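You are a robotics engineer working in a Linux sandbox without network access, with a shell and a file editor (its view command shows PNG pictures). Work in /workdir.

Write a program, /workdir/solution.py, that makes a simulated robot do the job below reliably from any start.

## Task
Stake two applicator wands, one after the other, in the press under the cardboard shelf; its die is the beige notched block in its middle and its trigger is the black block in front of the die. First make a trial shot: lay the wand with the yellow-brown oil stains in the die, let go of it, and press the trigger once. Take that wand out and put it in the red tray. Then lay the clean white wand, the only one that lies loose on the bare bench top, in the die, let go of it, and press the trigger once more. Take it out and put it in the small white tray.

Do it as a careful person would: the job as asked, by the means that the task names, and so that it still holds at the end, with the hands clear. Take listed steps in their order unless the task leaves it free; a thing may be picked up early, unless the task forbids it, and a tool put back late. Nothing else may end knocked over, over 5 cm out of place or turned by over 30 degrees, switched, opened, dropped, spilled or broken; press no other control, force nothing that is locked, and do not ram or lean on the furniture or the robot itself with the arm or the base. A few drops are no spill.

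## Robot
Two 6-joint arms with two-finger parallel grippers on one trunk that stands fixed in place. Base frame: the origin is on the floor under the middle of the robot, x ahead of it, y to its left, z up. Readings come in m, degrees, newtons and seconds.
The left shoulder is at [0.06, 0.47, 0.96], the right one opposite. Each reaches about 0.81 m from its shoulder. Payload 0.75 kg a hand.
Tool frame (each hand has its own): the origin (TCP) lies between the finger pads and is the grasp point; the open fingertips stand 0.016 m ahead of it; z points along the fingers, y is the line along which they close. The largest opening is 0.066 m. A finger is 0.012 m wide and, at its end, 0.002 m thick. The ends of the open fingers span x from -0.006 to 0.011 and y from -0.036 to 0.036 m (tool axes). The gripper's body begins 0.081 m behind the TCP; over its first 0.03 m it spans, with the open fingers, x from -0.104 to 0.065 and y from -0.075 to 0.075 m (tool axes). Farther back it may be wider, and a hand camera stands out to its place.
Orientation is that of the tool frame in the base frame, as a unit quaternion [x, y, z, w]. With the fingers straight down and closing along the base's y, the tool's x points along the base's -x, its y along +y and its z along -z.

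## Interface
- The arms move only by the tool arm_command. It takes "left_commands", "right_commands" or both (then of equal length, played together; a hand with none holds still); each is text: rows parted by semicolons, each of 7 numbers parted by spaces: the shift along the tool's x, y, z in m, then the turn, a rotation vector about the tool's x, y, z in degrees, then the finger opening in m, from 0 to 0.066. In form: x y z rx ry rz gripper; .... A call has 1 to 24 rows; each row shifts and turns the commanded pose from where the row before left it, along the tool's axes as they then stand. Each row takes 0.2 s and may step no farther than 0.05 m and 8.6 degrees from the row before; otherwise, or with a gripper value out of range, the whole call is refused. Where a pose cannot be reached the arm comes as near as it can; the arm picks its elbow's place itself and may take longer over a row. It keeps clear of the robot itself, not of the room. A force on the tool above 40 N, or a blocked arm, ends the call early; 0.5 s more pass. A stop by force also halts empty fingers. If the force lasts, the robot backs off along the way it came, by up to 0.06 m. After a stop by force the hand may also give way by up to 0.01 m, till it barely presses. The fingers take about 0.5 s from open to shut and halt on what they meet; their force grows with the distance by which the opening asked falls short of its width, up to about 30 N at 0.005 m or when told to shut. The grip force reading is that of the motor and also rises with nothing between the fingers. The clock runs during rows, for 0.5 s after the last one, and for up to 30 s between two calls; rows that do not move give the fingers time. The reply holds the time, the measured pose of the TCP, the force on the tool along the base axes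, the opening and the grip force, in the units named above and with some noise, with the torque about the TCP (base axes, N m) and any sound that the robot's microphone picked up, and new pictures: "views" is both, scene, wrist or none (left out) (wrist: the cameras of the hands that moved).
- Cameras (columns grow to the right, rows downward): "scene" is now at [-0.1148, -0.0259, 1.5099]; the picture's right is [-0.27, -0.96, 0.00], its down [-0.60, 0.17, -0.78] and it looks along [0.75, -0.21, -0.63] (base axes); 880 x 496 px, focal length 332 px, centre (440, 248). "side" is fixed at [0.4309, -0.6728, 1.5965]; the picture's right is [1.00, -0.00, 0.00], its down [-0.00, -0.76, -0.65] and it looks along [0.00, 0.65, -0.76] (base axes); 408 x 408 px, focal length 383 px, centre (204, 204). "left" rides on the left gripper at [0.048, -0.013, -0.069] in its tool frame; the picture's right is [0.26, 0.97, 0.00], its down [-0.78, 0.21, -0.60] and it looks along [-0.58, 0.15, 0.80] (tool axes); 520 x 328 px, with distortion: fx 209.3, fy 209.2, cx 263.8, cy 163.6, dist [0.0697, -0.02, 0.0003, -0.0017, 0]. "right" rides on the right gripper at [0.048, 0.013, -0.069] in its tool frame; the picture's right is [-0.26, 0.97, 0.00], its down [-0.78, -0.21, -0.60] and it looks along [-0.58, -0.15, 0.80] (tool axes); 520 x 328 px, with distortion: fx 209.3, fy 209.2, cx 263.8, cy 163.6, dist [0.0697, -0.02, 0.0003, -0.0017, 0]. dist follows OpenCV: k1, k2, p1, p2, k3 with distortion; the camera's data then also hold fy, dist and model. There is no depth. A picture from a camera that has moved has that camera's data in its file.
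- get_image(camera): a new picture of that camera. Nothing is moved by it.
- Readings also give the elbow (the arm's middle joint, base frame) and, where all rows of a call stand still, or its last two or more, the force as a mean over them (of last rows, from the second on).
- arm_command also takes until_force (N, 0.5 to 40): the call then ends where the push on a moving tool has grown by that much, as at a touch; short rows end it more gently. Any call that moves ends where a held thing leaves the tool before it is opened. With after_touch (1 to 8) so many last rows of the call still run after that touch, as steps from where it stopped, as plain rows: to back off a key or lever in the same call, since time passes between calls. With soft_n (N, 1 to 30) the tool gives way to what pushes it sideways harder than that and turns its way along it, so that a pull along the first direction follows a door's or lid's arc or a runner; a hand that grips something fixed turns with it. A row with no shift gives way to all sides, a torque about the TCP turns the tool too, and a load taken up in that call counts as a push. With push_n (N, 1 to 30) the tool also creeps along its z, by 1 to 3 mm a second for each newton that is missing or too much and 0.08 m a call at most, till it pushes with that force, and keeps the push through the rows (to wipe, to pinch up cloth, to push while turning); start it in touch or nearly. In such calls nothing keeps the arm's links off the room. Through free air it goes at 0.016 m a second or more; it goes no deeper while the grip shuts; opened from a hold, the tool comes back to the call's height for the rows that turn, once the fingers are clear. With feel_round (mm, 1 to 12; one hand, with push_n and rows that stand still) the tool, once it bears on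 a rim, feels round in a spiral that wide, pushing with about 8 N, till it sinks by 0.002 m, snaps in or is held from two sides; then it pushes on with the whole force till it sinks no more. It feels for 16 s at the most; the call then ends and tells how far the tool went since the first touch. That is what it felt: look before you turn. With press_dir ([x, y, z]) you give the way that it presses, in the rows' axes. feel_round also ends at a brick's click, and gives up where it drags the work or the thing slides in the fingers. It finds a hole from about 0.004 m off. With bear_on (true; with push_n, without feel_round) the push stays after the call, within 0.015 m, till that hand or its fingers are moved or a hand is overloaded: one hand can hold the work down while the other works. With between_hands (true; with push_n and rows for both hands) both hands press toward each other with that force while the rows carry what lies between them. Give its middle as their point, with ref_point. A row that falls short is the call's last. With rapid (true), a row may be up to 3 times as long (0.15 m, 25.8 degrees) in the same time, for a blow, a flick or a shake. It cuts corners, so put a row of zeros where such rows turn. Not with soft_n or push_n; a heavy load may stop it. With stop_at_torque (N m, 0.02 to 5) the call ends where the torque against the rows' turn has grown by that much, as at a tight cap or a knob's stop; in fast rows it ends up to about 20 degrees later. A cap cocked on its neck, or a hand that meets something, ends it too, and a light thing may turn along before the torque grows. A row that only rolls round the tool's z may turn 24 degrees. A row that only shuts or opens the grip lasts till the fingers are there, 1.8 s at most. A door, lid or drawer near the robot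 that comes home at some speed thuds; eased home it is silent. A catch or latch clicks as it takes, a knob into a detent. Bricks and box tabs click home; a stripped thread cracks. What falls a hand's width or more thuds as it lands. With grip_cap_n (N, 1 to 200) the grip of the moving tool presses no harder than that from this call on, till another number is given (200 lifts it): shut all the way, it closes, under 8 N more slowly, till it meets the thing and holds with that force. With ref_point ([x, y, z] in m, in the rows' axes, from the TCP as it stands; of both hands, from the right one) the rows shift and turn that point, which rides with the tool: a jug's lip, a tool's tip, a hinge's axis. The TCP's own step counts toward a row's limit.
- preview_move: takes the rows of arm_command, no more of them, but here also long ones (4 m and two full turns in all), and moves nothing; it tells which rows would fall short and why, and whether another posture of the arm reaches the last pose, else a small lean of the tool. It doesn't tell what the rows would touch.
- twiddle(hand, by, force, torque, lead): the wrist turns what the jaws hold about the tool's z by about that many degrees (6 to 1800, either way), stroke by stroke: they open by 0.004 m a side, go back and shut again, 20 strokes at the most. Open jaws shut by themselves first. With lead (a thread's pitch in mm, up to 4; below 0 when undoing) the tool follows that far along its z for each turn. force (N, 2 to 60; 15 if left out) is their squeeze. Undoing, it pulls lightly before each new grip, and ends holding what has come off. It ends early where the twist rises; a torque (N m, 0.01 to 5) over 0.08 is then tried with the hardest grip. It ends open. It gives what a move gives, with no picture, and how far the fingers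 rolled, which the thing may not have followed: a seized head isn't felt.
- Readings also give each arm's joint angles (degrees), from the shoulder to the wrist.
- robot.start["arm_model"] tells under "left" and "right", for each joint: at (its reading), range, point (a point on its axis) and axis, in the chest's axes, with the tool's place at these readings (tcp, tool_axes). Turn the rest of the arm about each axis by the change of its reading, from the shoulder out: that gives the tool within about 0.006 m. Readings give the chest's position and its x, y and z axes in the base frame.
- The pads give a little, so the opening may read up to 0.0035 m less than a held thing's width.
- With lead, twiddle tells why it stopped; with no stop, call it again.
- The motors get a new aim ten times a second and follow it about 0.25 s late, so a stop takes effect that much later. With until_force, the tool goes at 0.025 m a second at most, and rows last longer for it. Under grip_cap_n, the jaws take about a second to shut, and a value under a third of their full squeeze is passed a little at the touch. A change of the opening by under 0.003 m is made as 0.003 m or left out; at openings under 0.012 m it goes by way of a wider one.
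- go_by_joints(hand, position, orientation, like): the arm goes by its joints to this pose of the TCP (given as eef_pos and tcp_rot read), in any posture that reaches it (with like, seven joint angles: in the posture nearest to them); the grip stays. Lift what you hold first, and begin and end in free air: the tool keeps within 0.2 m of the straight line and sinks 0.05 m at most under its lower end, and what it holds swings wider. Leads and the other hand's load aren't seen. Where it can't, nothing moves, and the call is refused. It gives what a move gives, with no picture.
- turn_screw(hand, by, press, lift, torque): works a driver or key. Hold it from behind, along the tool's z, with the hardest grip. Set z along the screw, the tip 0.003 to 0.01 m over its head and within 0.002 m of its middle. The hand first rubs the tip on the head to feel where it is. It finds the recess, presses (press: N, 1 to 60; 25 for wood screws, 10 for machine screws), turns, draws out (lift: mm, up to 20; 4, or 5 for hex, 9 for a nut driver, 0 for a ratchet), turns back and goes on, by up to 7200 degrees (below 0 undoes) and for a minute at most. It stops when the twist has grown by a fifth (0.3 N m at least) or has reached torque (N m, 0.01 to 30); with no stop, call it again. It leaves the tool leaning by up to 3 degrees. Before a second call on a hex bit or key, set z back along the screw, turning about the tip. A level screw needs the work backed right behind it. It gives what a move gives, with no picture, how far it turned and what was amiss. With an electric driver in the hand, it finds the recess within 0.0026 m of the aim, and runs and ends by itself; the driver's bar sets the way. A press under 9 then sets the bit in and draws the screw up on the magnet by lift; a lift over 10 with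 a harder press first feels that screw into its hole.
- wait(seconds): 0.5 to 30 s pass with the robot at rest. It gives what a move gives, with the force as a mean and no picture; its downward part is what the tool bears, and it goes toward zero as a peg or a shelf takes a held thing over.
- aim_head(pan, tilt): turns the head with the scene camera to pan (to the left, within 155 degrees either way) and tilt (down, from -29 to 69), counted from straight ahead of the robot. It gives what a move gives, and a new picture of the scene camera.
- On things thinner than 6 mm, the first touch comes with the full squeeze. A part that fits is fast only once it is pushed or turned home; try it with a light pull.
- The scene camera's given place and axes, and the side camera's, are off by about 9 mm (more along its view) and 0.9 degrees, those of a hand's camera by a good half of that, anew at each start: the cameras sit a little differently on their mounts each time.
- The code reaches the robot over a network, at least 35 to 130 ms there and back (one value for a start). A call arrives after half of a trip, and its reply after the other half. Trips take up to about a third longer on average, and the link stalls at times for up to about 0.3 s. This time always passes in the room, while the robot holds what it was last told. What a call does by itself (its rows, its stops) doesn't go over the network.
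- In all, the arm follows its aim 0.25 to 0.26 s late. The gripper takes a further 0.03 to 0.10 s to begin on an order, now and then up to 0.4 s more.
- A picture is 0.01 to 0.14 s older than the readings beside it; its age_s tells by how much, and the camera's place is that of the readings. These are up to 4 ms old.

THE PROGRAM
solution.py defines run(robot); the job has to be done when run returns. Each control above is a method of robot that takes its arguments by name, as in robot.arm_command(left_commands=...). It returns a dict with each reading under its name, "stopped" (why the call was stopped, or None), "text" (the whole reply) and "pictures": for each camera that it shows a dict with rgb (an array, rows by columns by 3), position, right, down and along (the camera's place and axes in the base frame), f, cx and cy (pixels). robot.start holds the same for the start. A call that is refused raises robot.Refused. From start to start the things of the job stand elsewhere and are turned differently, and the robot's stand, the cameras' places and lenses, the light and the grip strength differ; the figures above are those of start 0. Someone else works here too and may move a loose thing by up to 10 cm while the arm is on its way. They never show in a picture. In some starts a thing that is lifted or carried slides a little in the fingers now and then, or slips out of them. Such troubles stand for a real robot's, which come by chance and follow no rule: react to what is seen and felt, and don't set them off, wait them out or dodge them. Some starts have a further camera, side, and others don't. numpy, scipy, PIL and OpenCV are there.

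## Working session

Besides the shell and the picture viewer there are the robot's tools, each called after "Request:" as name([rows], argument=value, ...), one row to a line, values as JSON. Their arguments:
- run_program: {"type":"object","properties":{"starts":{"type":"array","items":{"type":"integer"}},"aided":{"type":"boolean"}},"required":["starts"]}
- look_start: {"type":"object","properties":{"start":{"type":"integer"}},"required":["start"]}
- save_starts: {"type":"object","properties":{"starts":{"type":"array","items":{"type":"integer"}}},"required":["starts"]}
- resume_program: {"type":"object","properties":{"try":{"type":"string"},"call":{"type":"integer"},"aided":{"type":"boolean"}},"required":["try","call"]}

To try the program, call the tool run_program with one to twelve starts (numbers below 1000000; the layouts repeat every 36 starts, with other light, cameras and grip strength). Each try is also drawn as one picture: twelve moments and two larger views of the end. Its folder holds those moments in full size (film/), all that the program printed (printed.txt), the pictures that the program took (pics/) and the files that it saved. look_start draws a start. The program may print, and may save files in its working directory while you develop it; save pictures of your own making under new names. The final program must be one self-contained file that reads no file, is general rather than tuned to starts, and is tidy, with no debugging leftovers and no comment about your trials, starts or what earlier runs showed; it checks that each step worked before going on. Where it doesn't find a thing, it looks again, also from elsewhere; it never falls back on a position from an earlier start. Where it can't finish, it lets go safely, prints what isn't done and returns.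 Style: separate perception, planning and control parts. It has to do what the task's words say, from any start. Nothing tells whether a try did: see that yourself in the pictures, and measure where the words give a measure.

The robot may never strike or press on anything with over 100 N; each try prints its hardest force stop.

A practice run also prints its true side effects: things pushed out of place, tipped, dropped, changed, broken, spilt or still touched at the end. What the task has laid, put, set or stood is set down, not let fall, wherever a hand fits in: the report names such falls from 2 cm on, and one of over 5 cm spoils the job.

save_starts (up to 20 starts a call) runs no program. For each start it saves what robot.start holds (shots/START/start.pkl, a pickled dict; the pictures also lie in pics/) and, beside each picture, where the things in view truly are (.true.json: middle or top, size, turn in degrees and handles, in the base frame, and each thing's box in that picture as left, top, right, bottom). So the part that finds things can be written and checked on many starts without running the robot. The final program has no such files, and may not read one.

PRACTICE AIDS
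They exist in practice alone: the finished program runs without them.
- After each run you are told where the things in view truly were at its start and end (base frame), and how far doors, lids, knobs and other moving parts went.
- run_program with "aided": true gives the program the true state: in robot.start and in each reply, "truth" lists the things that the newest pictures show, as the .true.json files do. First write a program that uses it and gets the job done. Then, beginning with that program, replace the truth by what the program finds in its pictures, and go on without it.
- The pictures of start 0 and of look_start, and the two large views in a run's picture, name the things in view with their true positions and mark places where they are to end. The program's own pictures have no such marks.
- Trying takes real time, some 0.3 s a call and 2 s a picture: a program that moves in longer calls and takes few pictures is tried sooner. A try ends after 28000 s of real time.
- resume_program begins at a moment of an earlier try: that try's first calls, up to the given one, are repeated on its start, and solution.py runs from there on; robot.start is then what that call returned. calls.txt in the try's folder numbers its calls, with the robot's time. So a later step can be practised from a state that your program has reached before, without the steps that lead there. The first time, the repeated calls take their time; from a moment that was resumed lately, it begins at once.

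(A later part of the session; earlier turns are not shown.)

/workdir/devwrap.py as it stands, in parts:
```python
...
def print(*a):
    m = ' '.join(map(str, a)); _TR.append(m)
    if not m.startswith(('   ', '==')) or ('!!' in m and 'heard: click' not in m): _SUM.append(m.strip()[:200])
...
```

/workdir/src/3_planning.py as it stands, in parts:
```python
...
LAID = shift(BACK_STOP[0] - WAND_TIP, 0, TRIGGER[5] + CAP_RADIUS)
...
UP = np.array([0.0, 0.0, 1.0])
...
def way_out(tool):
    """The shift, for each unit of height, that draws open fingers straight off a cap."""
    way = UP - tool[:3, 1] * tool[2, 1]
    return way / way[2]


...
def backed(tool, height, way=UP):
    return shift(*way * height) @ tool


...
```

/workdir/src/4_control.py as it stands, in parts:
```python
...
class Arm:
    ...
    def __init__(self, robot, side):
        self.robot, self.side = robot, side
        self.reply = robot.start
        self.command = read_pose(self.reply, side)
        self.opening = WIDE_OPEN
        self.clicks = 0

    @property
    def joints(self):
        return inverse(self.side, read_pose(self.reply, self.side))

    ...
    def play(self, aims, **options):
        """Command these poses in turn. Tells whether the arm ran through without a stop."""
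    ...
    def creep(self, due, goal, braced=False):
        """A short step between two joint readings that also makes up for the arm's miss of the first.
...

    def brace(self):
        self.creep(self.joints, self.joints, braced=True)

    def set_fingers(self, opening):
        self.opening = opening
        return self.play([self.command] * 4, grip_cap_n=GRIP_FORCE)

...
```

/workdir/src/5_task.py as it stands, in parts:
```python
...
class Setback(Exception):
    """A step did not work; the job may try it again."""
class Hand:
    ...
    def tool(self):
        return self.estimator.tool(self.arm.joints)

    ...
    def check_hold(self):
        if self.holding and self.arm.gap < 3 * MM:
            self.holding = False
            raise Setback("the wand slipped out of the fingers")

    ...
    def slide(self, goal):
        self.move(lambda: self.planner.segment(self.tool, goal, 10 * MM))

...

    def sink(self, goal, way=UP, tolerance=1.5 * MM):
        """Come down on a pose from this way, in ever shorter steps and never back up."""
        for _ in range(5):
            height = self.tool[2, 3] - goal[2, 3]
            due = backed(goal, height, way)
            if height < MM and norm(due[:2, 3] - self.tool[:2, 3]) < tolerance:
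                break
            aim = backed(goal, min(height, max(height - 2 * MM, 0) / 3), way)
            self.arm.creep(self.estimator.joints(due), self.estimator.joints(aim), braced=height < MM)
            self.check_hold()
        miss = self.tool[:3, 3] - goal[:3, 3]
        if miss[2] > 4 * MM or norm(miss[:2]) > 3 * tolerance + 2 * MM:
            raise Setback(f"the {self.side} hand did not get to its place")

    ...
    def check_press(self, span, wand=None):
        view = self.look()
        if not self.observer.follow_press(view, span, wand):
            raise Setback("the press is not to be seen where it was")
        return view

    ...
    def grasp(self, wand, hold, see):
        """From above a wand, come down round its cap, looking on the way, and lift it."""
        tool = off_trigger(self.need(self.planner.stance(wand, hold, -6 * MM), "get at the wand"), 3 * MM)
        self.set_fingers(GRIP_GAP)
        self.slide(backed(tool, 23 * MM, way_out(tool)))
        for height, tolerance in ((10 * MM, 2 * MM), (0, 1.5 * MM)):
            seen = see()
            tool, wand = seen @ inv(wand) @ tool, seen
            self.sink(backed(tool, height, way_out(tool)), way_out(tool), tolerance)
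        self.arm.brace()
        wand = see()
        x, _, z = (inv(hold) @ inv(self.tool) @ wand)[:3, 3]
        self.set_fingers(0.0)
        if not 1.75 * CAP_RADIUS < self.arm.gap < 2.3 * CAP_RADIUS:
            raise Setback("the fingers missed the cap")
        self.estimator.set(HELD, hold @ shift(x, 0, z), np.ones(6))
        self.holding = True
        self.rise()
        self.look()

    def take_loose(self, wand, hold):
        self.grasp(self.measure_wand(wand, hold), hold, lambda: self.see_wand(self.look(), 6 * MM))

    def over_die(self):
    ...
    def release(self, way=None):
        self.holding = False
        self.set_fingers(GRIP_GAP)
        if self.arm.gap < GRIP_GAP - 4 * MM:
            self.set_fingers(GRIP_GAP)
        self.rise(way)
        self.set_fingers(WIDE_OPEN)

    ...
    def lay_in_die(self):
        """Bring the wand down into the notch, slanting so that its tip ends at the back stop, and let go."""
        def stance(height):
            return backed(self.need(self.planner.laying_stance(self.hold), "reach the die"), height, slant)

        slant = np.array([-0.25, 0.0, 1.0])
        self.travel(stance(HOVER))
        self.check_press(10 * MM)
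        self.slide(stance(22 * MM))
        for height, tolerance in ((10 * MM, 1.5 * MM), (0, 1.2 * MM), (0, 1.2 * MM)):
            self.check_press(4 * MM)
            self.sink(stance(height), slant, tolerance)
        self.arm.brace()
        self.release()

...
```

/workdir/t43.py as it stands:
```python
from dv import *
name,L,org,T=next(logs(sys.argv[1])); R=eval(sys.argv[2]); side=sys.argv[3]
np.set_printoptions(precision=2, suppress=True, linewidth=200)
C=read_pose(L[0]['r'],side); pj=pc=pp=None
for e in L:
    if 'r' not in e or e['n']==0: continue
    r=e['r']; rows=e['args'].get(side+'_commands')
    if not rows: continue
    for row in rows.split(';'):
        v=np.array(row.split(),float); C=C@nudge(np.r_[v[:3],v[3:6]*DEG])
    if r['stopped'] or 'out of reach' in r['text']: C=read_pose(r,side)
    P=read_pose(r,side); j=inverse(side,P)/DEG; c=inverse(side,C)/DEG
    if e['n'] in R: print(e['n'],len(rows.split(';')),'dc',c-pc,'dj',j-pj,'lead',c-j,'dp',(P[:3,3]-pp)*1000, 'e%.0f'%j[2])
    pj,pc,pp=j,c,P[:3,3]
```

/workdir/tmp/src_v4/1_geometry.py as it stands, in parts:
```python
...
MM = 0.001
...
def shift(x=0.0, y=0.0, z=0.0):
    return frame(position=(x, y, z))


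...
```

```bash
cd /workdir; grep -h "creepB ask \[ *-\?0\. *-\?0\. *-\?0\.\]" runs/023_*/trace.txt | sed 's/.*got//' | tr -d '[]' | python3 -c "
import sys,numpy as np
np.set_printoptions(precision=1,suppress=True,linewidth=200)
R=np.loadtxt(sys.stdin); print(len(R),R.mean(0),R.std(0)); print(R.T)"; grep -h "creepB" runs/023_*/trace.txt | grep -v "ask \[ *-\?0\. *-\?0\. *-\?0\.\]" | head -50; grep -B5 -A3 "sink.* -6.5\]\|sink.* -3.4\]" runs/023_*/trace.txt | cut -c1-170
```

```text
40 [ 0.4 -0.1  0.5] [0.6 0.8 0.9]
[[ 0.1  1.4  0.9  0.4 -0.1  0.1  1.5  0.8 -0.4  2.1 -0.1  0.6  0.   1.6 -0.3  0.1 -0.1  0.3 -0.2  0.1  0.4 -0.7  0.2  0.5  0.4  1.6 -0.3  1.4  0.4  0.1  0.6  0.9  1.6  0.8 -0.3 -0.   0.2  0.1  0.3
   0.9]
 [ 0.1  1.3  0.9  0.9  0.2 -0.2 -0.6 -2.   0.7 -0.6 -0.4 -1.6  0.4 -0.8 -0.9  0.8 -0.   0.2 -0.2  0.  -0.4  0.1 -0.2  0.5  0.1  0.   0.1  1.4  0.  -1.2 -0.9 -0.8 -0.4  1.5 -0.9 -0.8  0.3 -0.2 -0.3
  -1.4]
 [-0.1  1.   1.2  0.  -0.3 -0.   0.5  3.1  0.1  1.4 -0.1 -0.2 -0.3  1.2  0.3  0.2 -0.1  0.8 -0.2  0.2 -0.  -0.2  0.   0.  -0.2  0.9  0.5  0.6  0.2  0.2  2.5  2.7 -0.1  0.5  0.3 -0.7 -0.  -0.1  0.4
   2.3]]
   #103 creepB ask [0.4 1.6 0. ] got [ 0.3  0.9 -0.3]
   #187 creepB ask [ 1.8 -1.5 -0. ] got [ 2.9 -2.6  1.9]
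   #190 creepB ask [-1.5 -1.2 -0.9] got [-1.7 -1.2 -0.9]
   #82 creepB ask [ 1.2  2.3 -0. ] got [1.1 3.2 1.4]
   #177 creepB ask [-2.2 -0.4 -1. ] got [-0.4 -0.8  0. ]
   #178 creepB ask [-1.8  0.4 -1. ] got [-3.3 -0.8 -1.8]
   #179 creepB ask [1.5 1.2 0. ] got [ 0.3 -0.2  0.2]
   #191 creepB ask [-1.4 -0.1 -0.4] got [-0.  -0.2 -0. ]
   #196 creepB ask [1.5 0.2 0. ] got [2.1 0.4 1.2]
   #231 creepB ask [ 0.1  1.9 -1. ] got [-1.2  0.9 -1.2]
   #232 creepB ask [ 1.2  0.9 -0. ] got [1.7 1.1 1.4]
   #143 creepB ask [ 2.3 -0.8 -0.3] got [ 2.6 -0.2  1. ]
   #69 creepB ask [-0.7 -1.  -1. ] got [ 0.  -0.1 -0.1]
   #70 creepB ask [-0.7 -0.9 -0.9] got [-1.1 -1.2 -0.6]
   #147 creepB ask [ 1.5 -2.4  0. ] got [ 2.6 -2.8  0.2]
   #206 creepB ask [1.1 2.2 0. ] got [1.7 1.8 1. ]
   #53 creepB ask [ 0.6 -1.4 -0.1] got [ 2.5 -1.4  2.1]
   #72 creepB ask [-1.5 -0.5 -0.9] got [-0.2  0.1 -0.5]
   #73 creepB ask [-1.3 -0.6 -0.5] got [-1.4 -1.  -0.5]
   #212 creepB ask [-2.   0.8 -0.8] got [-1.9  1.  -1. ]
runs/023_start2002/trace.txt-   #78 press q0.65 tool ([-17.7 -24.1  76.1] y0 p30 r4)
runs/023_start2002/trace.txt-   #79 creep ask [ -0.1  -0.9 -14. ] got [  0.7  -1.  -13. ]
runs/023_start2002/trace.txt-   #80 creep ask [-0.9  0.  -5.3] got [-0.1 -0.4 -5.7]
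runs/023_start2002/trace.txt-   #81 creep ask [-0.8  0.5 -1.2] got [-1.9 -1.8 -6. ]
runs/023_start2002/trace.txt-   #82 creepB ask [ 1.2  2.3 -0. ] got [1.1 3.2 1.4]
runs/023_start2002/trace.txt:   #82 sink(4) ([-17.8 -25.   56.2] y-0 p30 r4) err [-0.1  0.9 -3.4] rot 0.2 e59
runs/023_start2002/trace.txt-   #89 !! None heard: click
runs/023_start2002/trace.txt-== right get_clear #89
runs/023_start2002/trace.txt-   #90 slide(1) ([-16.6 -25.5  93.9] y0 p31 r4) err [-2.7  0.1 -7.9] rot 1.2 e58
--
runs/023_start67/trace.txt-   #116 held q0.60 ([ 122.3 -350.7   72.1] h86.2 d19.2) true [ 121 -335   67] err [ 2.3 -0.1 -0.3] tilt 109 intool [ 2.3 -0.2 11.6]
runs/023_start67/trace.txt-   #116 tray q1.00 ([ 111.7 -308.1   -0.4] h-34.1 d-0.0)
runs/023_start67/trace.txt-   #117 slide(1) ([ 124.7 -350.5   54.6] y85 p15 r-0) err [-2.5  2.1 -4.6] rot 1.6 e26
runs/023_start67/trace.txt-   #118 creep ask [ 2.8  1.1 -7.6] got [ 4.6  1.5 -8.6]
runs/023_start67/trace.txt-   #119 creep ask [-1.8  0.4 -1.8] got [-2.8  0.1 -8.3]
runs/023_start67/trace.txt:   #119 sink(2) ([ 125.1 -346.5   39.6] y85 p15 r-0) err [-1.  -0.2 -6.5] rot 0.8 e26
runs/023_start67/trace.txt-== right release #119
runs/023_start67/trace.txt-   #121 slide(1) ([ 121.1 -358.4   76. ] y85 p15 r1) err [ -1.2   1.5 -10.1] rot 1.2 e24
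runs/023_start67/trace.txt-== right lies_in_tray #122
```

```bash
cd /workdir; python3 t43.py 023_start2002 "range(76,90)" right;  python3 t43.py 023_start67 "range(114,122)" right; grep -h "creep ask" runs/023_*/trace.txt | sed 's/.*ask//; s/got//' | tr -d '[]' | python3 -c "
import sys,numpy as np
np.set_printoptions(precision=1,suppress=True,linewidth=200)
R=np.loadtxt(sys.stdin)
for lo,hi in ((0,2),(2,4),(4,7),(7,10),(10,30)):
    r=R[(-R[:,2]>=lo)&(-R[:,2]<hi)]; e=np.sort(r[:,5]-r[:,2]); print(lo,hi,len(r),e.mean().round(1),e.std().round(1),e[:6],e[-3:])"
```

```text
76 4 dc [0. 0. 0. 0. 0. 0.] dj [ 0.01 -0.19  0.27 -0.49 -0.23  0.36] lead [-0.08 -1.85  0.07  0.15  0.03 -0.31] dp [ 0.5 -0.5  1.1] e58
77 3 dc [-0.04  3.89  0.73 -1.55 -2.43  2.01] dj [-0.08  1.23  0.81 -0.89 -2.46  1.36] lead [-0.04  0.8  -0.01 -0.51  0.06  0.35] dp [  0.8   0.9 -14.6] e59
78 1 dc [0. 0. 0. 0. 0. 0.] dj [ 0.04  0.07 -0.07 -0.11  0.15  0.19] lead [-0.08  0.74  0.06 -0.4  -0.08  0.16] dp [-0.1 -0.1 -0.3] e59
79 3 dc [ 0.01  1.35  0.3  -0.97 -1.17  1.05] dj [-0.04  1.41 -0.04 -0.86 -0.86  0.69] lead [-0.03  0.67  0.4  -0.51 -0.39  0.52] dp [  0.8  -0.9 -13. ] e59
80 3 dc [ 0.06  0.5   0.08 -0.19 -0.33  0.53] dj [ 0.    0.44  0.41 -0.63 -0.86  0.99] lead [ 0.03  0.74  0.07 -0.07  0.14  0.07] dp [-0.1 -0.4 -5.7] e59
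81 3 dc [ 0.05  0.1   0.01  0.14 -0.06 -0.12] dj [ 0.02  0.58 -0.16  0.34  0.57 -0.14] lead [ 0.06  0.26  0.24 -0.27 -0.5   0.09] dp [-1.9 -1.8 -6. ] e59
82 3 dc [ 0.04 -0.25  0.   -0.36 -0.82  0.28] dj [ 0.17  0.02 -0.05 -0.67 -0.76  0.54] lead [-0.07 -0.02  0.29  0.04 -0.56 -0.17] dp [1.1 3.2 1.4] e59
83 2 dc [ 0.    0.15  0.02 -0.1  -0.15  0.13] dj [ 0.03  0.01  0.03 -0.16 -0.09  0.04] lead [-0.09  0.13  0.28  0.11 -0.62 -0.08] dp [0.1 0.2 0. ] e59
84 2 dc [ 0.    0.16  0.01 -0.1  -0.15  0.13] dj [-0.03 -0.01  0.03 -0.05 -0.25  0.18] lead [-0.06  0.3   0.26  0.06 -0.52 -0.13] dp [0.5 0.4 0.2] e59
85 2 dc [ 0.    0.16  0.01 -0.1  -0.15  0.13] dj [ 0.01  0.05  0.03 -0.12 -0.24  0.04] lead [-0.07  0.4   0.25  0.08 -0.43 -0.04] dp [ 0.2  0.5 -0.4] e59
86 2 dc [ 0.    0.16  0.01 -0.1  -0.15  0.13] dj [ 0.02  0.08  0.06 -0.22 -0.27  0.25] lead [-0.09  0.48  0.19  0.2  -0.3  -0.17] dp [ 0.2  0.4 -0.7] e59
87 2 dc [ 0.    0.16  0.01 -0.1  -0.15  0.13] dj [ 0.03  0.08 -0.02 -0.23 -0.06  0.33] lead [-0.12  0.55  0.22  0.33 -0.39 -0.37] dp [ 0.2  0.1 -0.5] e59
88 2 dc [ 0.    0.16  0.01 -0.1  -0.15  0.13] dj [ 0.02  0.2  -0.12 -0.09  0.02 -0.03] lead [-0.14  0.51  0.35  0.32 -0.55 -0.21] dp [ 0.1  0.1 -1.3] e59
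89 2 dc [ 0.    0.16  0.01 -0.1  -0.14  0.13] dj [-0.01  0.11  0.03 -0.02 -0.23  0.08] lead [-0.13  0.57  0.33  0.24 -0.47 -0.16] dp [ 0.   0.3 -1.1] e59
114 24 dc [ -3.26  29.13 -42.31  25.57  25.28  88.52] dj [ -3.21  29.89 -43.36  25.18  25.97  89.21] lead [-0.1  -0.52  0.82 -0.5  -0.78  0.49] dp [ 92.2  38.5 -57.2] e45
115 7 dc [ -0.85  11.23 -18.45   5.46  10.6   23.82] dj [ -0.82  11.34 -18.66   5.57  10.5   24.12] lead [-0.14 -0.63  1.03 -0.61 -0.68  0.19] dp [ 22.8  11.  -14.2] e27
116 1 dc [0. 0. 0. 0. 0. 0.] dj [ 0.    0.04 -0.09 -0.    0.05  0.01] lead [-0.14 -0.67  1.12 -0.61 -0.73  0.18] dp [0.1 0.  0.1] e26
117 4 dc [ 1.07  3.34 -0.06 -0.26 -3.04  0.16] dj [ 0.81  3.66 -0.84 -0.1  -1.79  0.22] lead [ 0.13 -0.99  1.9  -0.76 -1.98  0.11] dp [  0.    7.8 -33.4] e26
118 3 dc [ 0.35  0.58  0.19 -0.62 -1.61  0.12] dj [ 0.39  0.94 -0.33 -0.63 -1.83  0.32] lead [ 0.08 -1.35  2.42 -0.76 -1.77 -0.09] dp [ 4.7  1.6 -8.4] e25
119 3 dc [ 0.03  0.15  0.03 -0.01  0.37 -0.14] dj [ 0.    0.21  1.18  0.06 -0.88 -0.25] lead [ 0.11 -1.41  1.27 -0.83 -0.52  0.02] dp [-2.8  0.1 -8.3] e26
120 4 dc [0. 0. 0. 0. 0. 0.] dj [ 0.05 -0.03  0.45 -0.07 -0.02  0.02] lead [ 0.06 -1.38  0.82 -0.76 -0.5   0.  ] dp [-1.9  0.3 -2.1] e27
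121 6 dc [-1.33 -3.55 -2.86  0.37  6.    0.39] dj [-1.16 -1.78 -3.12  0.12  6.15  0.16] lead [-0.11 -3.15  1.08 -0.51 -0.66  0.23] dp [ -2.3 -10.7  34.7] e24
0 2 51 -0.1 1.4 [-6.5 -4.8 -2.  -1.7 -1.1 -1.1] [1.4 1.5 2.2]
2 4 81 0.1 0.9 [-2.4 -1.8 -1.8 -1.6 -1.5 -1.5] [1.7 2.2 2.2]
4 7 40 -0.5 1.2 [-3.1 -2.2 -2.2 -2.1 -1.9 -1.8] [1.1 1.2 3. ]
7 10 40 0.5 2.2 [-3.  -1.4 -1.3 -1.  -1.  -0.9] [ 2.4  3.  12.4]
10 30 57 0.1 1.7 [-2.2 -1.9 -1.8 -1.7 -1.6 -1.6] [ 1.8  2.9 10.8]
```

```bash
cd /workdir; grep -h -B1 "heard: click" runs/02[013]_*/trace.txt | grep -A1 sink | awk '/sink/{s=substr($1,2)} /heard/{printf "%d ", substr($1,2)-s}'; echo; python3 - <<'E'
def sub(f,a,b):
    s=open(f).read(); assert s.count(a)==1,(f,a,s.count(a)); open(f,'w').write(s.replace(a,b))
P='src/3_planning.py'; C='src/4_control.py'; T='src/5_task.py'
sub(C,'''    def brace(self):
        self.creep(self.joints, self.joints, braced=True)

''','')
s=open(T).read(); i=s.index('    def sink(self'); j=s.index('        miss = self.tool[:3, 3] - goal[:3, 3]')
s=s[:i]+'''    def sink(self, goal, way=UP, tolerance=1.5 * MM, steady=False):
        """Come down on a pose from this way in ever shorter steps; if steady, end with the arm braced."""
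        braced = False
        for _ in range(8 if steady else 5):
            height = self.tool[2, 3] - goal[2, 3]
            due = backed(goal, height, way)
            low = height < (1.5 * MM if braced else MM)
            if low and (braced or not steady) and norm(due[:2, 3] - self.tool[:2, 3]) < tolerance:
                break
            braced = low
            aim = backed(goal, min(height, max(height - 2 * MM, 0) / 3), way)
            self.arm.creep(self.estimator.joints(due), self.estimator.joints(aim), braced)
            self.check_hold()
'''+s[j:]
open(T,'w').write(s)
sub(T,'''            self.sink(backed(tool, height, way_out(tool)), way_out(tool), tolerance)
        self.arm.brace()
''','''            self.sink(backed(tool, height, way_out(tool)), way_out(tool), tolerance, steady=not height)
''')
sub(T,'''        self.arm.brace()
        self.release()''','''        self.release()''')
sub(T,'''        self.set_fingers(0.0)
        self.slide(backed(touch, 22 * MM))
        self.check_press(4 * MM, LAID)
        self.sink(backed(touch, 5 * MM), tolerance=2 * MM)
        clicks = self.arm.clicks
        for _ in range(16):
            self.arm.play([shift(z=-1.5 * MM) @ self.arm.command] * 2)
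            if self.arm.clicks > clicks:
                return
        raise Setback("the trigger did not click")
''','''        self.set_fingers(0.0)
        self.slide(backed(touch, 22 * MM))
        self.check_press(4 * MM, LAID)
        self.sink(backed(touch, 5 * MM), tolerance=2 * MM)
        for _ in range(18):
            if not self.arm.clicks:
                self.arm.play([shift(z=-1.5 * MM) @ self.arm.command] * 2)
        if not self.arm.clicks:
            raise Setback("the trigger did not click")
''')
sub(C,'''        self.clicks = 0
''','''        self.clicks = 0  # heard, and not yet accounted for
''')
E
./mk.sh; sed -n '/^class Staking/,$p' src/5_task.py
```

```text
5 6 5 6 5 6 5 4 4 4 6 5 4 7 6 5 5 5 6 6 4 4 6 5 5 5 5 5 5 6 5 6 6 6 7 5 5 6 6 9 6 7 
1582 solution.py
class Staking:
    """One wand's way from the bench through the press to its tray."""

    def __init__(self, name, stained, tray, hand, presser):
        self.name, self.stained, self.tray, self.hand, self.presser = name, stained, tray, hand, presser
        self.may_be_in_die = self.done = False
        self.shots = 0

    def undone(self):
        steps = [(self.shots == 1, f"stake the {self.name} with one shot ({self.shots} heard)"),
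                 (self.done, f"put the {self.name} in the {self.tray.name}")]
        return [step for done, step in steps if not done]

    def listen(self):
        """Count the clicks that the two hands have heard as this wand's shots. Tells whether there was one."""
        for arm in (self.hand.arm, self.presser.arm):
            self.shots, arm.clicks = self.shots + arm.clicks, 0
        return self.shots > 0

    def load(self):
        """Get the wand to lie in the die, right up to the back stop, where the pins meet its stem."""
        hand = self.hand
        wand = hand.over_die() if self.may_be_in_die else None
        for _ in range(TRIES):
            if wand is None:
                hand.take_for_die(hand.find_wand(self.stained))
            elif in_die(wand, 2.3 * MM):
                return
            else:
                hand.take_from_die(wand)
            self.may_be_in_die = True
            hand.lay_in_die()
            wand = hand.see_in_die()
        if wand is None or not in_die(wand, 2.3 * MM):
            raise Setback("the wand would not lie right in the die")

    def shoot(self):
        if self.presser is not self.hand:
            self.hand.withdraw()
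        try:
            self.presser.press_trigger()
        finally:
            self.presser.get_clear()
            if self.presser is not self.hand:
                self.presser.withdraw()

    def unload(self):
        hand = self.hand
        wand = hand.over_die()
        if wand is None:
            wand = hand.find_wand(self.stained)
            if spare_in(self.tray, hand.tray_place, wand) > 0:
                return
            holds = hand.planner.laying_holds(wand) or hand.planner.all_holds(wand)
            hand.take_loose(wand, hand.need(next(iter(holds), None), "get at the wand"))
        else:
            hand.take_from_die(wand)
        if not hand.lies_in_tray(self.tray, hand.lay_in_tray(self.tray)):
            raise Setback(f"the wand is not to be seen in the {self.tray.name}")

    def carry_out(self):
        hand = self.hand
        hand.find_press(shift(0.51, 0.0, 0.75))
        for _ in range(2 * TRIES):
            try:
                if not self.listen():
                    hand.find_tray(self.tray)
                    self.load()
                    if self.listen():
                        print(f"{self.name}: the trigger went off as the wand was laid, so it is not pressed again")
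                    else:
                        self.shoot()
                self.unload()
                self.done = True
                break
            except Setback as setback:
                print(f"{self.name}: {setback}")
                hand.get_clear()
            finally:
                self.listen()
        hand.withdraw()


def run(robot):
    right, left = Hand(robot, "right"), Hand(robot, "left")
    stakings = [Staking("oil-stained wand", True, RED_TRAY, right, right),
                Staking("clean wand", False, WHITE_TRAY, left, right)]
    try:
        left.park()
        right.park()
        for staking in stakings:
            staking.carry_out()
            if not staking.done:
                break
    except (Setback, robot.Refused) as trouble:
        print(f"giving up: {trouble}")
        for hand in (right, left):
            with contextlib.suppress(Setback, robot.Refused):
                hand.get_clear()
                hand.withdraw()
    undone = [step for staking in stakings for step in staking.undone()]
    print("not done: " + "; ".join(undone) if undone else "both wands are staked and in their trays")
```

Request:
run_program(starts=[20011,20102,20203,20304,20405,20506], aided=false)

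```text
start 20011: the program ran to its end; ended at 543 s after 295 calls; force stops 0; side effects: none; picture: runs/024_start20011/film.png
truly, at the start (base frame, m): oil-stained wand middle [0.515, -0.397, 0.759], turned 0.0 degrees; middle press die top [0.535, -0.093, 0.787], turned -90.0 degrees; middle press trigger middle [0.524, -0.105, 0.785], slid to -0.0 (shut 0.0, open 0.003); reject tray middle [0.644, -0.401, 0.767], turned 146.0 degrees; applicator wand middle [0.545, 0.216, 0.759], turned -71.0 degrees; weighing tray middle [0.65, 0.285, 0.76], turned 0.0 degrees; staking pin middle [0.561, -0.172, 0.796], slid to -0.0 (shut 0.0, open 0.006); flocked tip middle [0.511, 0.205, 0.759], turned -71.0 degrees; masking tape roll middle [0.654, 0.158, 0.803], turned -20.0 degrees; wide tape roll middle [0.653, 0.156, 0.772], turned -70.0 degrees; wand stem middle [0.746, 0.069, 0.905], turned 128.0 degrees; square bottle cap middle [0.535, 0.327, 0.763], turned -42.0 degrees; wand stem middle [0.758, 0.019, 0.905], turned 118.0 degrees; wand stem middle [0.744, 0.045, 0.905], turned -72.0 degrees; wand stem middle [0.746, -0.048, 0.905], turned 146.0 degrees
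truly, at the end (base frame, m): oil-stained wand middle [0.634, -0.407, 0.763], turned 125.0 degrees; middle press die top [0.535, -0.093, 0.787], turned -90.0 degrees; middle press trigger middle [0.524, -0.105, 0.785], slid to -0.0 (shut 0.0, open 0.003); reject tray middle [0.644, -0.401, 0.767], turned 146.0 degrees; applicator wand middle [0.64, 0.285, 0.763], turned 80.0 degrees; weighing tray middle [0.651, 0.284, 0.76], turned 0.0 degrees; square bottle cap middle [0.535, 0.327, 0.763], turned -42.0 degrees; masking tape roll middle [0.654, 0.158, 0.803], turned -20.0 degrees; wide tape roll middle [0.653, 0.156, 0.772], turned -70.0 degrees; staking pin middle [0.561, -0.039, 0.796], slid to -0.0 (shut 0.0, open 0.006); flocked tip middle [0.674, 0.279, 0.763], turned 80.0 degrees; fan head middle [0.592, 0.522, 0.878], turned to -0.0 degrees (shut 0.0, open 45.0); wand stem middle [0.746, 0.069, 0.905], turned 128.0 degrees; fan rotor middle [0.592, 0.528, 0.88], turned to 0.0 degrees (shut 0.0, open 360.0); tissue pack middle [0.667, 0.402, 0.767], turned -8.0 degrees; wand stem middle [0.744, 0.045, 0.905], turned -72.0 degrees
truly, parts that move: middle press trigger slides from 0 (shut) to 3 (open) mm: -0 at the start, -0 to 2 on the way, -0 at the end; staking pin slides from 0 (shut) to 6 (open) mm: -0 at the start, -0 to 4.9 on the way, -0 at the end; fan head turns from 0 (shut) to 45 (open) degrees: -0 at the start, -0 to -0 on the way, -0 at the end; fan rotor turns from 0 (shut) to 360 (open) degrees: 0 at the start, 0 to 0 on the way, 0 at the end; middle press air lever turns from 90 (shut) to 0 (open) degrees: 0 at the start, 0 to 0 on the way, 0 at the end; fan switch slides from 0 (shut) to 12 (open) mm: 0 at the start, 0 to 0 on the way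, 0 at the end
die#76 | die#78 | CLICK#92 | die#96 | tray#127 | die#204 | die#207 | CLICK#221 | die#226 | clean wand: the left hand did not get to its place | CLICK#241 | die#244 | clean wand: the wand is not where it was | CLICK#260 | die#263 | tray#294 | not done: stake the clean wand with one shot (3 heard) | calls 295 cpu 59

start 20102: the program ran to its end; ended at 461 s after 248 calls; force stops 0; side effects: none; picture: runs/024_start20102/film.png
truly, at the start (base frame, m): oil-stained wand middle [0.465, -0.347, 0.759], turned 0.0 degrees; middle press die top [0.485, -0.043, 0.787], turned -90.0 degrees; middle press trigger middle [0.474, -0.055, 0.785], slid to -0.0 (shut 0.0, open 0.003); reject tray middle [0.623, -0.435, 0.767], turned 64.0 degrees; applicator wand middle [0.494, 0.266, 0.759], turned -71.0 degrees; weighing tray middle [0.618, 0.326, 0.76], turned 174.0 degrees; staking pin middle [0.511, -0.122, 0.796], slid to -0.0 (shut 0.0, open 0.006); staking pin middle [0.511, 0.011, 0.796], slid to -0.0 (shut 0.0, open 0.006); wand stem middle [0.696, 0.002, 0.905], turned 146.0 degrees; masking tape roll middle [0.604, 0.208, 0.803], turned -20.0 degrees; wand stem middle [0.696, 0.119, 0.905], turned 128.0 degrees; wand stem middle [0.721, 0.001, 0.905], turned 178.0 degrees; wand stem middle [0.708, 0.07, 0.905], turned 118.0 degrees
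truly, at the end (base frame, m): oil-stained wand middle [0.612, -0.436, 0.763], turned 85.0 degrees; middle press die top [0.485, -0.043, 0.787], turned -90.0 degrees; middle press trigger middle [0.474, -0.055, 0.785], slid to -0.0 (shut 0.0, open 0.003); reject tray middle [0.623, -0.435, 0.767], turned 64.0 degrees; applicator wand middle [0.597, 0.327, 0.762], turned 82.0 degrees; weighing tray middle [0.618, 0.326, 0.76], turned 174.0 degrees; square bottle cap middle [0.485, 0.377, 0.763], turned -42.0 degrees; masking tape roll middle [0.604, 0.208, 0.803], turned -20.0 degrees; staking pin middle [0.511, -0.122, 0.796], slid to -0.0 (shut 0.0, open 0.006); wide tape roll middle [0.603, 0.206, 0.772], turned -70.0 degrees; staking pin middle [0.511, 0.011, 0.796], slid to -0.0 (shut 0.0, open 0.006); flocked tip middle [0.629, 0.311, 0.758], turned 83.0 degrees; fan head middle [0.542, 0.572, 0.878], turned to -0.0 degrees (shut 0.0, open 45.0); wand stem middle [0.696, 0.119, 0.905], turned 128.0 degrees; tissue pack middle [0.617, 0.452, 0.767], turned -8.0 degrees; wand stem middle [0.694, 0.095, 0.905], turned -72.0 degrees
truly, parts that move: middle press trigger slides from 0 (shut) to 3 (open) mm: -0 at the start, -0 to 2.2 on the way, -0 at the end; staking pin slides from 0 (shut) to 6 (open) mm: -0 at the start, -0 to 4.9 on the way, -0 at the end; fan head turns from 0 (shut) to 45 (open) degrees: -0 at the start, -0 to -0 on the way, -0 at the end; fan rotor turns from 0 (shut) to 360 (open) degrees: 0 at the start, 0 to 0 on the way, 0 at the end; middle press air lever turns from 90 (shut) to 0 (open) degrees: 0 at the start, 0 to 0 on the way, 0 at the end; fan switch slides from 0 (shut) to 12 (open) mm: 0 at the start, 0 to 0 on the way, 0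 at the end
die#74 | die#76 | CLICK#88 | die#92 | tray#120 | die#194 | die#197 | CLICK#210 | die#215 | tray#247 | both wands are staked and in their trays | calls 248 cpu 56

start 20203: the program ran to its end; ended at 443 s after 240 calls; force stops 0; side effects: none; picture: runs/024_start20203/film.png
truly, at the start (base frame, m): oil-stained wand middle [0.465, -0.347, 0.759], turned 0.0 degrees; middle press die top [0.485, -0.043, 0.787], turned -90.0 degrees; middle press trigger middle [0.474, -0.055, 0.785], slid to -0.0 (shut 0.0, open 0.003); reject tray middle [0.612, -0.391, 0.767], turned 72.0 degrees; applicator wand middle [0.495, 0.266, 0.759], turned -71.0 degrees; weighing tray middle [0.6, 0.335, 0.76], turned 0.0 degrees; staking pin middle [0.511, -0.122, 0.796], slid to -0.0 (shut 0.0, open 0.006); flocked tip middle [0.461, 0.255, 0.759], turned -71.0 degrees; wand stem middle [0.696, 0.002, 0.905], turned 146.0 degrees; masking tape roll middle [0.604, 0.208, 0.803], turned -20.0 degrees; wand stem middle [0.696, 0.119, 0.905], turned 128.0 degrees
truly, at the end (base frame, m): oil-stained wand middle [0.602, -0.393, 0.762], turned 102.0 degrees; middle press die top [0.485, -0.043, 0.787], turned -90.0 degrees; middle press trigger middle [0.474, -0.055, 0.785], slid to -0.0 (shut 0.0, open 0.003); reject tray middle [0.612, -0.391, 0.767], turned 72.0 degrees; applicator wand middle [0.584, 0.34, 0.763], turned 101.0 degrees; weighing tray middle [0.6, 0.335, 0.76], turned 0.0 degrees; square bottle cap middle [0.485, 0.377, 0.763], turned -42.0 degrees; masking tape roll middle [0.604, 0.208, 0.803], turned -20.0 degrees; wide tape roll middle [0.603, 0.206, 0.772], turned -70.0 degrees; staking pin middle [0.511, 0.011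, 0.796], slid to -0.0 (shut 0.0, open 0.006); flocked tip middle [0.619, 0.347, 0.763], turned 101.0 degrees; wand stem middle [0.696, 0.119, 0.905], turned 128.0 degrees; fan head middle [0.542, 0.572, 0.878], turned to -0.0 degrees (shut 0.0, open 45.0); fan rotor middle [0.542, 0.578, 0.88], turned to 0.0 degrees (shut 0.0, open 360.0); tissue pack middle [0.617, 0.452, 0.767], turned -8.0 degrees; wand stem middle [0.694, 0.095, 0.905], turned -72.0 degrees
truly, parts that move: middle press trigger slides from 0 (shut) to 3 (open) mm: -0 at the start, -0 to 3 on the way, -0 at the end; staking pin slides from 0 (shut) to 6 (open) mm: -0 at the start, -0 to 4.9 on the way, -0 at the end; fan head turns from 0 (shut) to 45 (open) degrees: -0 at the start, -0 to -0 on the way, -0 at the end; fan rotor turns from 0 (shut) to 360 (open) degrees: 0 at the start, 0 to 0 on the way, 0 at the end; middle press air lever turns from 90 (shut) to 0 (open) degrees: 0 at the start, 0 to 0 on the way, 0 at the end; fan switch slides from 0 (shut) to 12 (open) mm: 0 at the start, 0 to 0 on the way, 0 at the end
die#70 | die#72 | CLICK#81 | die#85 | tray#113 | die#190 | die#193 | CLICK#205 | die#210 | tray#239 | both wands are staked and in their trays | calls 240 cpu 55

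start 20304: the program ran to its end; ended at 459 s after 246 calls; force stops 0; side effects: none; picture: runs/024_start20304/film.png
truly, at the start (base frame, m): oil-stained wand middle [0.465, -0.347, 0.759], turned 0.0 degrees; middle press die top [0.485, -0.043, 0.787], turned -90.0 degrees; middle press trigger middle [0.474, -0.055, 0.785], slid to -0.0 (shut 0.0, open 0.003); reject tray middle [0.594, -0.346, 0.767], turned 159.0 degrees; applicator wand middle [0.495, 0.266, 0.759], turned -71.0 degrees; weighing tray middle [0.6, 0.335, 0.76], turned 0.0 degrees; staking pin middle [0.511, -0.122, 0.796], slid to -0.0 (shut 0.0, open 0.006); staking pin middle [0.511, 0.011, 0.796], slid to -0.0 (shut 0.0, open 0.006)
truly, at the end (base frame, m): oil-stained wand middle [0.564, -0.351, 0.763], turned 67.0 degrees; middle press die top [0.485, -0.043, 0.787], turned -90.0 degrees; middle press trigger middle [0.474, -0.055, 0.785], slid to -0.0 (shut 0.0, open 0.003); reject tray middle [0.589, -0.343, 0.767], turned 158.0 degrees; applicator wand middle [0.581, 0.342, 0.763], turned -91.0 degrees; weighing tray middle [0.6, 0.335, 0.76], turned 0.0 degrees; square bottle cap middle [0.485, 0.377, 0.763], turned -42.0 degrees; masking tape roll middle [0.604, 0.208, 0.803], turned -20.0 degrees; wide tape roll middle [0.603, 0.206, 0.772], turned -70.0 degrees; staking pin middle [0.511, 0.011, 0.796], slid to -0.0 (shut 0.0, open 0.006); flocked tip middle [0.616, 0.341, 0.763], turned -88.0 degrees; wand stem middle [0.696, 0.119, 0.905], turned 128.0 degrees; fan head middle [0.542, 0.572, 0.878], turned to -0.0 degrees (shut 0.0, open 45.0); fan rotor middle [0.542, 0.578, 0.88], turned to 0.0 degrees (shut 0.0, open 360.0); tissue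 pack middle [0.617, 0.452, 0.767], turned -8.0 degrees; wand stem middle [0.694, 0.095, 0.905], turned -72.0 degrees
truly, parts that move: middle press trigger slides from 0 (shut) to 3 (open) mm: -0 at the start, -0 to 2.3 on the way, -0 at the end; staking pin slides from 0 (shut) to 6 (open) mm: -0 at the start, -0 to 4.9 on the way, -0 at the end; fan head turns from 0 (shut) to 45 (open) degrees: -0 at the start, -0 to -0 on the way, -0 at the end; fan rotor turns from 0 (shut) to 360 (open) degrees: 0 at the start, 0 to 0 on the way, 0 at the end; middle press air lever turns from 90 (shut) to 0 (open) degrees: 0 at the start, 0 to 0 on the way, 0 at the end; fan switch slides from 0 (shut) to 12 (open) mm: 0 at the start, 0 to 0 on the way, 0 at the end
die#74 | die#76 | CLICK#86 | die#90 | tray#118 | die#197 | die#200 | CLICK#211 | die#216 | tray#245 | both wands are staked and in their trays | calls 246 cpu 66

start 20405: the program ran to its end; ended at 483 s after 247 calls; force stops 0; side effects: none; picture: runs/024_start20405/film.png
truly, at the start (base frame, m): oil-stained wand middle [0.465, -0.297, 0.759], turned 0.0 degrees; middle press die top [0.485, 0.007, 0.787], turned -90.0 degrees; middle press trigger middle [0.474, -0.005, 0.785], slid to -0.0 (shut 0.0, open 0.003); reject tray middle [0.579, -0.33, 0.767], turned -23.0 degrees; applicator wand middle [0.495, 0.316, 0.759], turned -71.0 degrees; weighing tray middle [0.6, 0.385, 0.76], turned 0.0 degrees; staking pin middle [0.511, -0.072, 0.796], slid to -0.0 (shut 0.0, open 0.006); staking pin middle [0.511, 0.061, 0.796], slid to -0.0 (shut 0.0, open 0.006); flocked tip middle [0.465, -0.332, 0.759], turned 0.0 degrees; flocked tip middle [0.461, 0.305, 0.759], turned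 -71.0 degrees; wand stem middle [0.696, 0.169, 0.905], turned 128.0 degrees; masking tape roll middle [0.604, 0.258, 0.803], turned -20.0 degrees; wand stem middle [0.708, 0.119, 0.905], turned 118.0 degrees; wand stem middle [0.696, 0.052, 0.905], turned 146.0 degrees; wand stem middle [0.694, 0.145, 0.905], turned -72.0 degrees; wide tape roll middle [0.603, 0.256, 0.772], turned -70.0 degrees
truly, at the end (base frame, m): oil-stained wand middle [0.571, -0.321, 0.763], turned 86.0 degrees; middle press die top [0.485, 0.007, 0.787], turned -90.0 degrees; middle press trigger middle [0.474, -0.005, 0.785], slid to -0.0 (shut 0.0, open 0.003); reject tray middle [0.579, -0.33, 0.767], turned -23.0 degrees; applicator wand middle [0.589, 0.376, 0.763], turned -97.0 degrees; weighing tray middle [0.6, 0.385, 0.76], turned 0.0 degrees; square bottle cap middle [0.485, 0.427, 0.763], turned -42.0 degrees; masking tape roll middle [0.604, 0.258, 0.803], turned -20.0 degrees; wide tape roll middle [0.603, 0.256, 0.772], turned -70.0 degrees; staking pin middle [0.511, 0.061, 0.796], slid to -0.0 (shut 0.0, open 0.006); flocked tip middle [0.624, 0.372, 0.763], turned -98.0 degrees; wand stem middle [0.696, 0.169, 0.905], turned 128.0 degrees; fan head middle [0.542, 0.622, 0.878], turned to -0.0 degrees (shut 0.0, open 45.0); fan rotor middle [0.542, 0.628, 0.88], turned to 0.0 degrees (shut 0.0, open 360.0); tissue pack middle [0.617, 0.502, 0.767], turned -8.0 degrees; wand stem middle [0.694, 0.145, 0.905], turned -72.0 degrees
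truly, parts that move: middle press trigger slides from 0 (shut) to 3 (open) mm: -0 at the start, -0 to 2.4 on the way, -0 at the end; staking pin slides from 0 (shut) to 6 (open) mm: -0 at the start, -0 to 4.9 on the way, -0 at the end; fan head turns from 0 (shut) to 45 (open) degrees: -0 at the start, -0 to -0 on the way, -0 at the end; fan rotor turns from 0 (shut) to 360 (open) degrees: 0 at the start, 0 to 0 on the way, 0 at the end; middle press air lever turns from 90 (shut) to 0 (open) degrees: 0 at the start, 0 to 0 on the way, 0 at the end; fan switch slides from 0 (shut) to 12 (open) mm: 0 at the start, 0 to 0 on the way, 0 at the end; stapler arm turns from 0 (shut) to 9 (open) degrees: -0 at the start, -0 to -0 on the way, -0 at the end
die#73 | die#75 | CLICK#86 | die#90 | tray#119 | die#196 | die#199 | CLICK#208 | die#213 | tray#246 | both wands are staked and in their trays | calls 247 cpu 54

start 20506: the program ran to its end; ended at 452 s after 241 calls; force stops 0; side effects: none; picture: runs/024_start20506/film.png
truly, at the start (base frame, m): oil-stained wand middle [0.515, -0.347, 0.759], turned 0.0 degrees; middle press die top [0.535, -0.043, 0.787], turned -90.0 degrees; middle press trigger middle [0.524, -0.055, 0.785], slid to -0.0 (shut 0.0, open 0.003); reject tray middle [0.609, -0.352, 0.767], turned -77.0 degrees; applicator wand middle [0.544, 0.266, 0.759], turned -71.0 degrees; weighing tray middle [0.65, 0.335, 0.76], turned 0.0 degrees; staking pin middle [0.561, -0.122, 0.796], slid to -0.0 (shut 0.0, open 0.006); staking pin middle [0.561, 0.011, 0.796], slid to -0.0 (shut 0.0, open 0.006); flocked tip middle [0.511, 0.255, 0.759], turned -71.0 degrees; masking tape roll middle [0.654, 0.208, 0.803], turned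 -20.0 degrees; wand stem middle [0.746, 0.119, 0.905], turned 128.0 degrees; square bottle cap middle [0.535, 0.377, 0.763], turned -42.0 degrees; wide tape roll middle [0.653, 0.206, 0.772], turned -70.0 degrees; wand stem middle [0.758, 0.07, 0.905], turned 118.0 degrees; wand stem middle [0.744, 0.095, 0.905], turned -72.0 degrees
truly, at the end (base frame, m): oil-stained wand middle [0.602, -0.369, 0.763], turned 92.0 degrees; middle press die top [0.535, -0.043, 0.787], turned -90.0 degrees; middle press trigger middle [0.524, -0.055, 0.785], slid to -0.0 (shut 0.0, open 0.003); reject tray middle [0.611, -0.352, 0.767], turned -78.0 degrees; applicator wand middle [0.632, 0.345, 0.763], turned 92.0 degrees; weighing tray middle [0.65, 0.335, 0.76], turned 0.0 degrees; square bottle cap middle [0.535, 0.377, 0.763], turned -42.0 degrees; masking tape roll middle [0.654, 0.208, 0.803], turned -20.0 degrees; wide tape roll middle [0.653, 0.206, 0.772], turned -70.0 degrees; staking pin middle [0.561, 0.011, 0.796], slid to -0.0 (shut 0.0, open 0.006); flocked tip middle [0.667, 0.346, 0.763], turned 91.0 degrees; wand stem middle [0.746, 0.119, 0.905], turned 128.0 degrees; fan head middle [0.592, 0.572, 0.878], turned to -0.0 degrees (shut 0.0, open 45.0); fan rotor middle [0.592, 0.578, 0.88], turned to 0.0 degrees (shut 0.0, open 360.0); tissue pack middle [0.667, 0.452, 0.767], turned -8.0 degrees; wand stem middle [0.744, 0.095, 0.905], turned -72.0 degrees
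truly, parts that move: middle press trigger slides from 0 (shut) to 3 (open) mm: -0 at the start, -0 to 2.3 on the way, -0 at the end; staking pin slides from 0 (shut) to 6 (open) mm: -0 at the start, -0 to 4.9 on the way, -0 at the end; fan head turns from 0 (shut) to 45 (open) degrees: -0 at the start, -0 to -0 on the way, -0 at the end; fan rotor turns from 0 (shut) to 360 (open) degrees: 0 at the start, 0 to 0 on the way, 0 at the end; middle press air lever turns from 90 (shut) to 0 (open) degrees: 0 at the start, 0 to 0 on the way, 0 at the end; fan switch slides from 0 (shut) to 12 (open) mm: 0 at the start, 0 to 0 on the way, 0 at the end
die#74 | die#76 | CLICK#88 | die#92 | tray#119 | die#194 | die#197 | CLICK#208 | die#213 | tray#240 | both wands are staked and in their trays | calls 241 cpu 55
```

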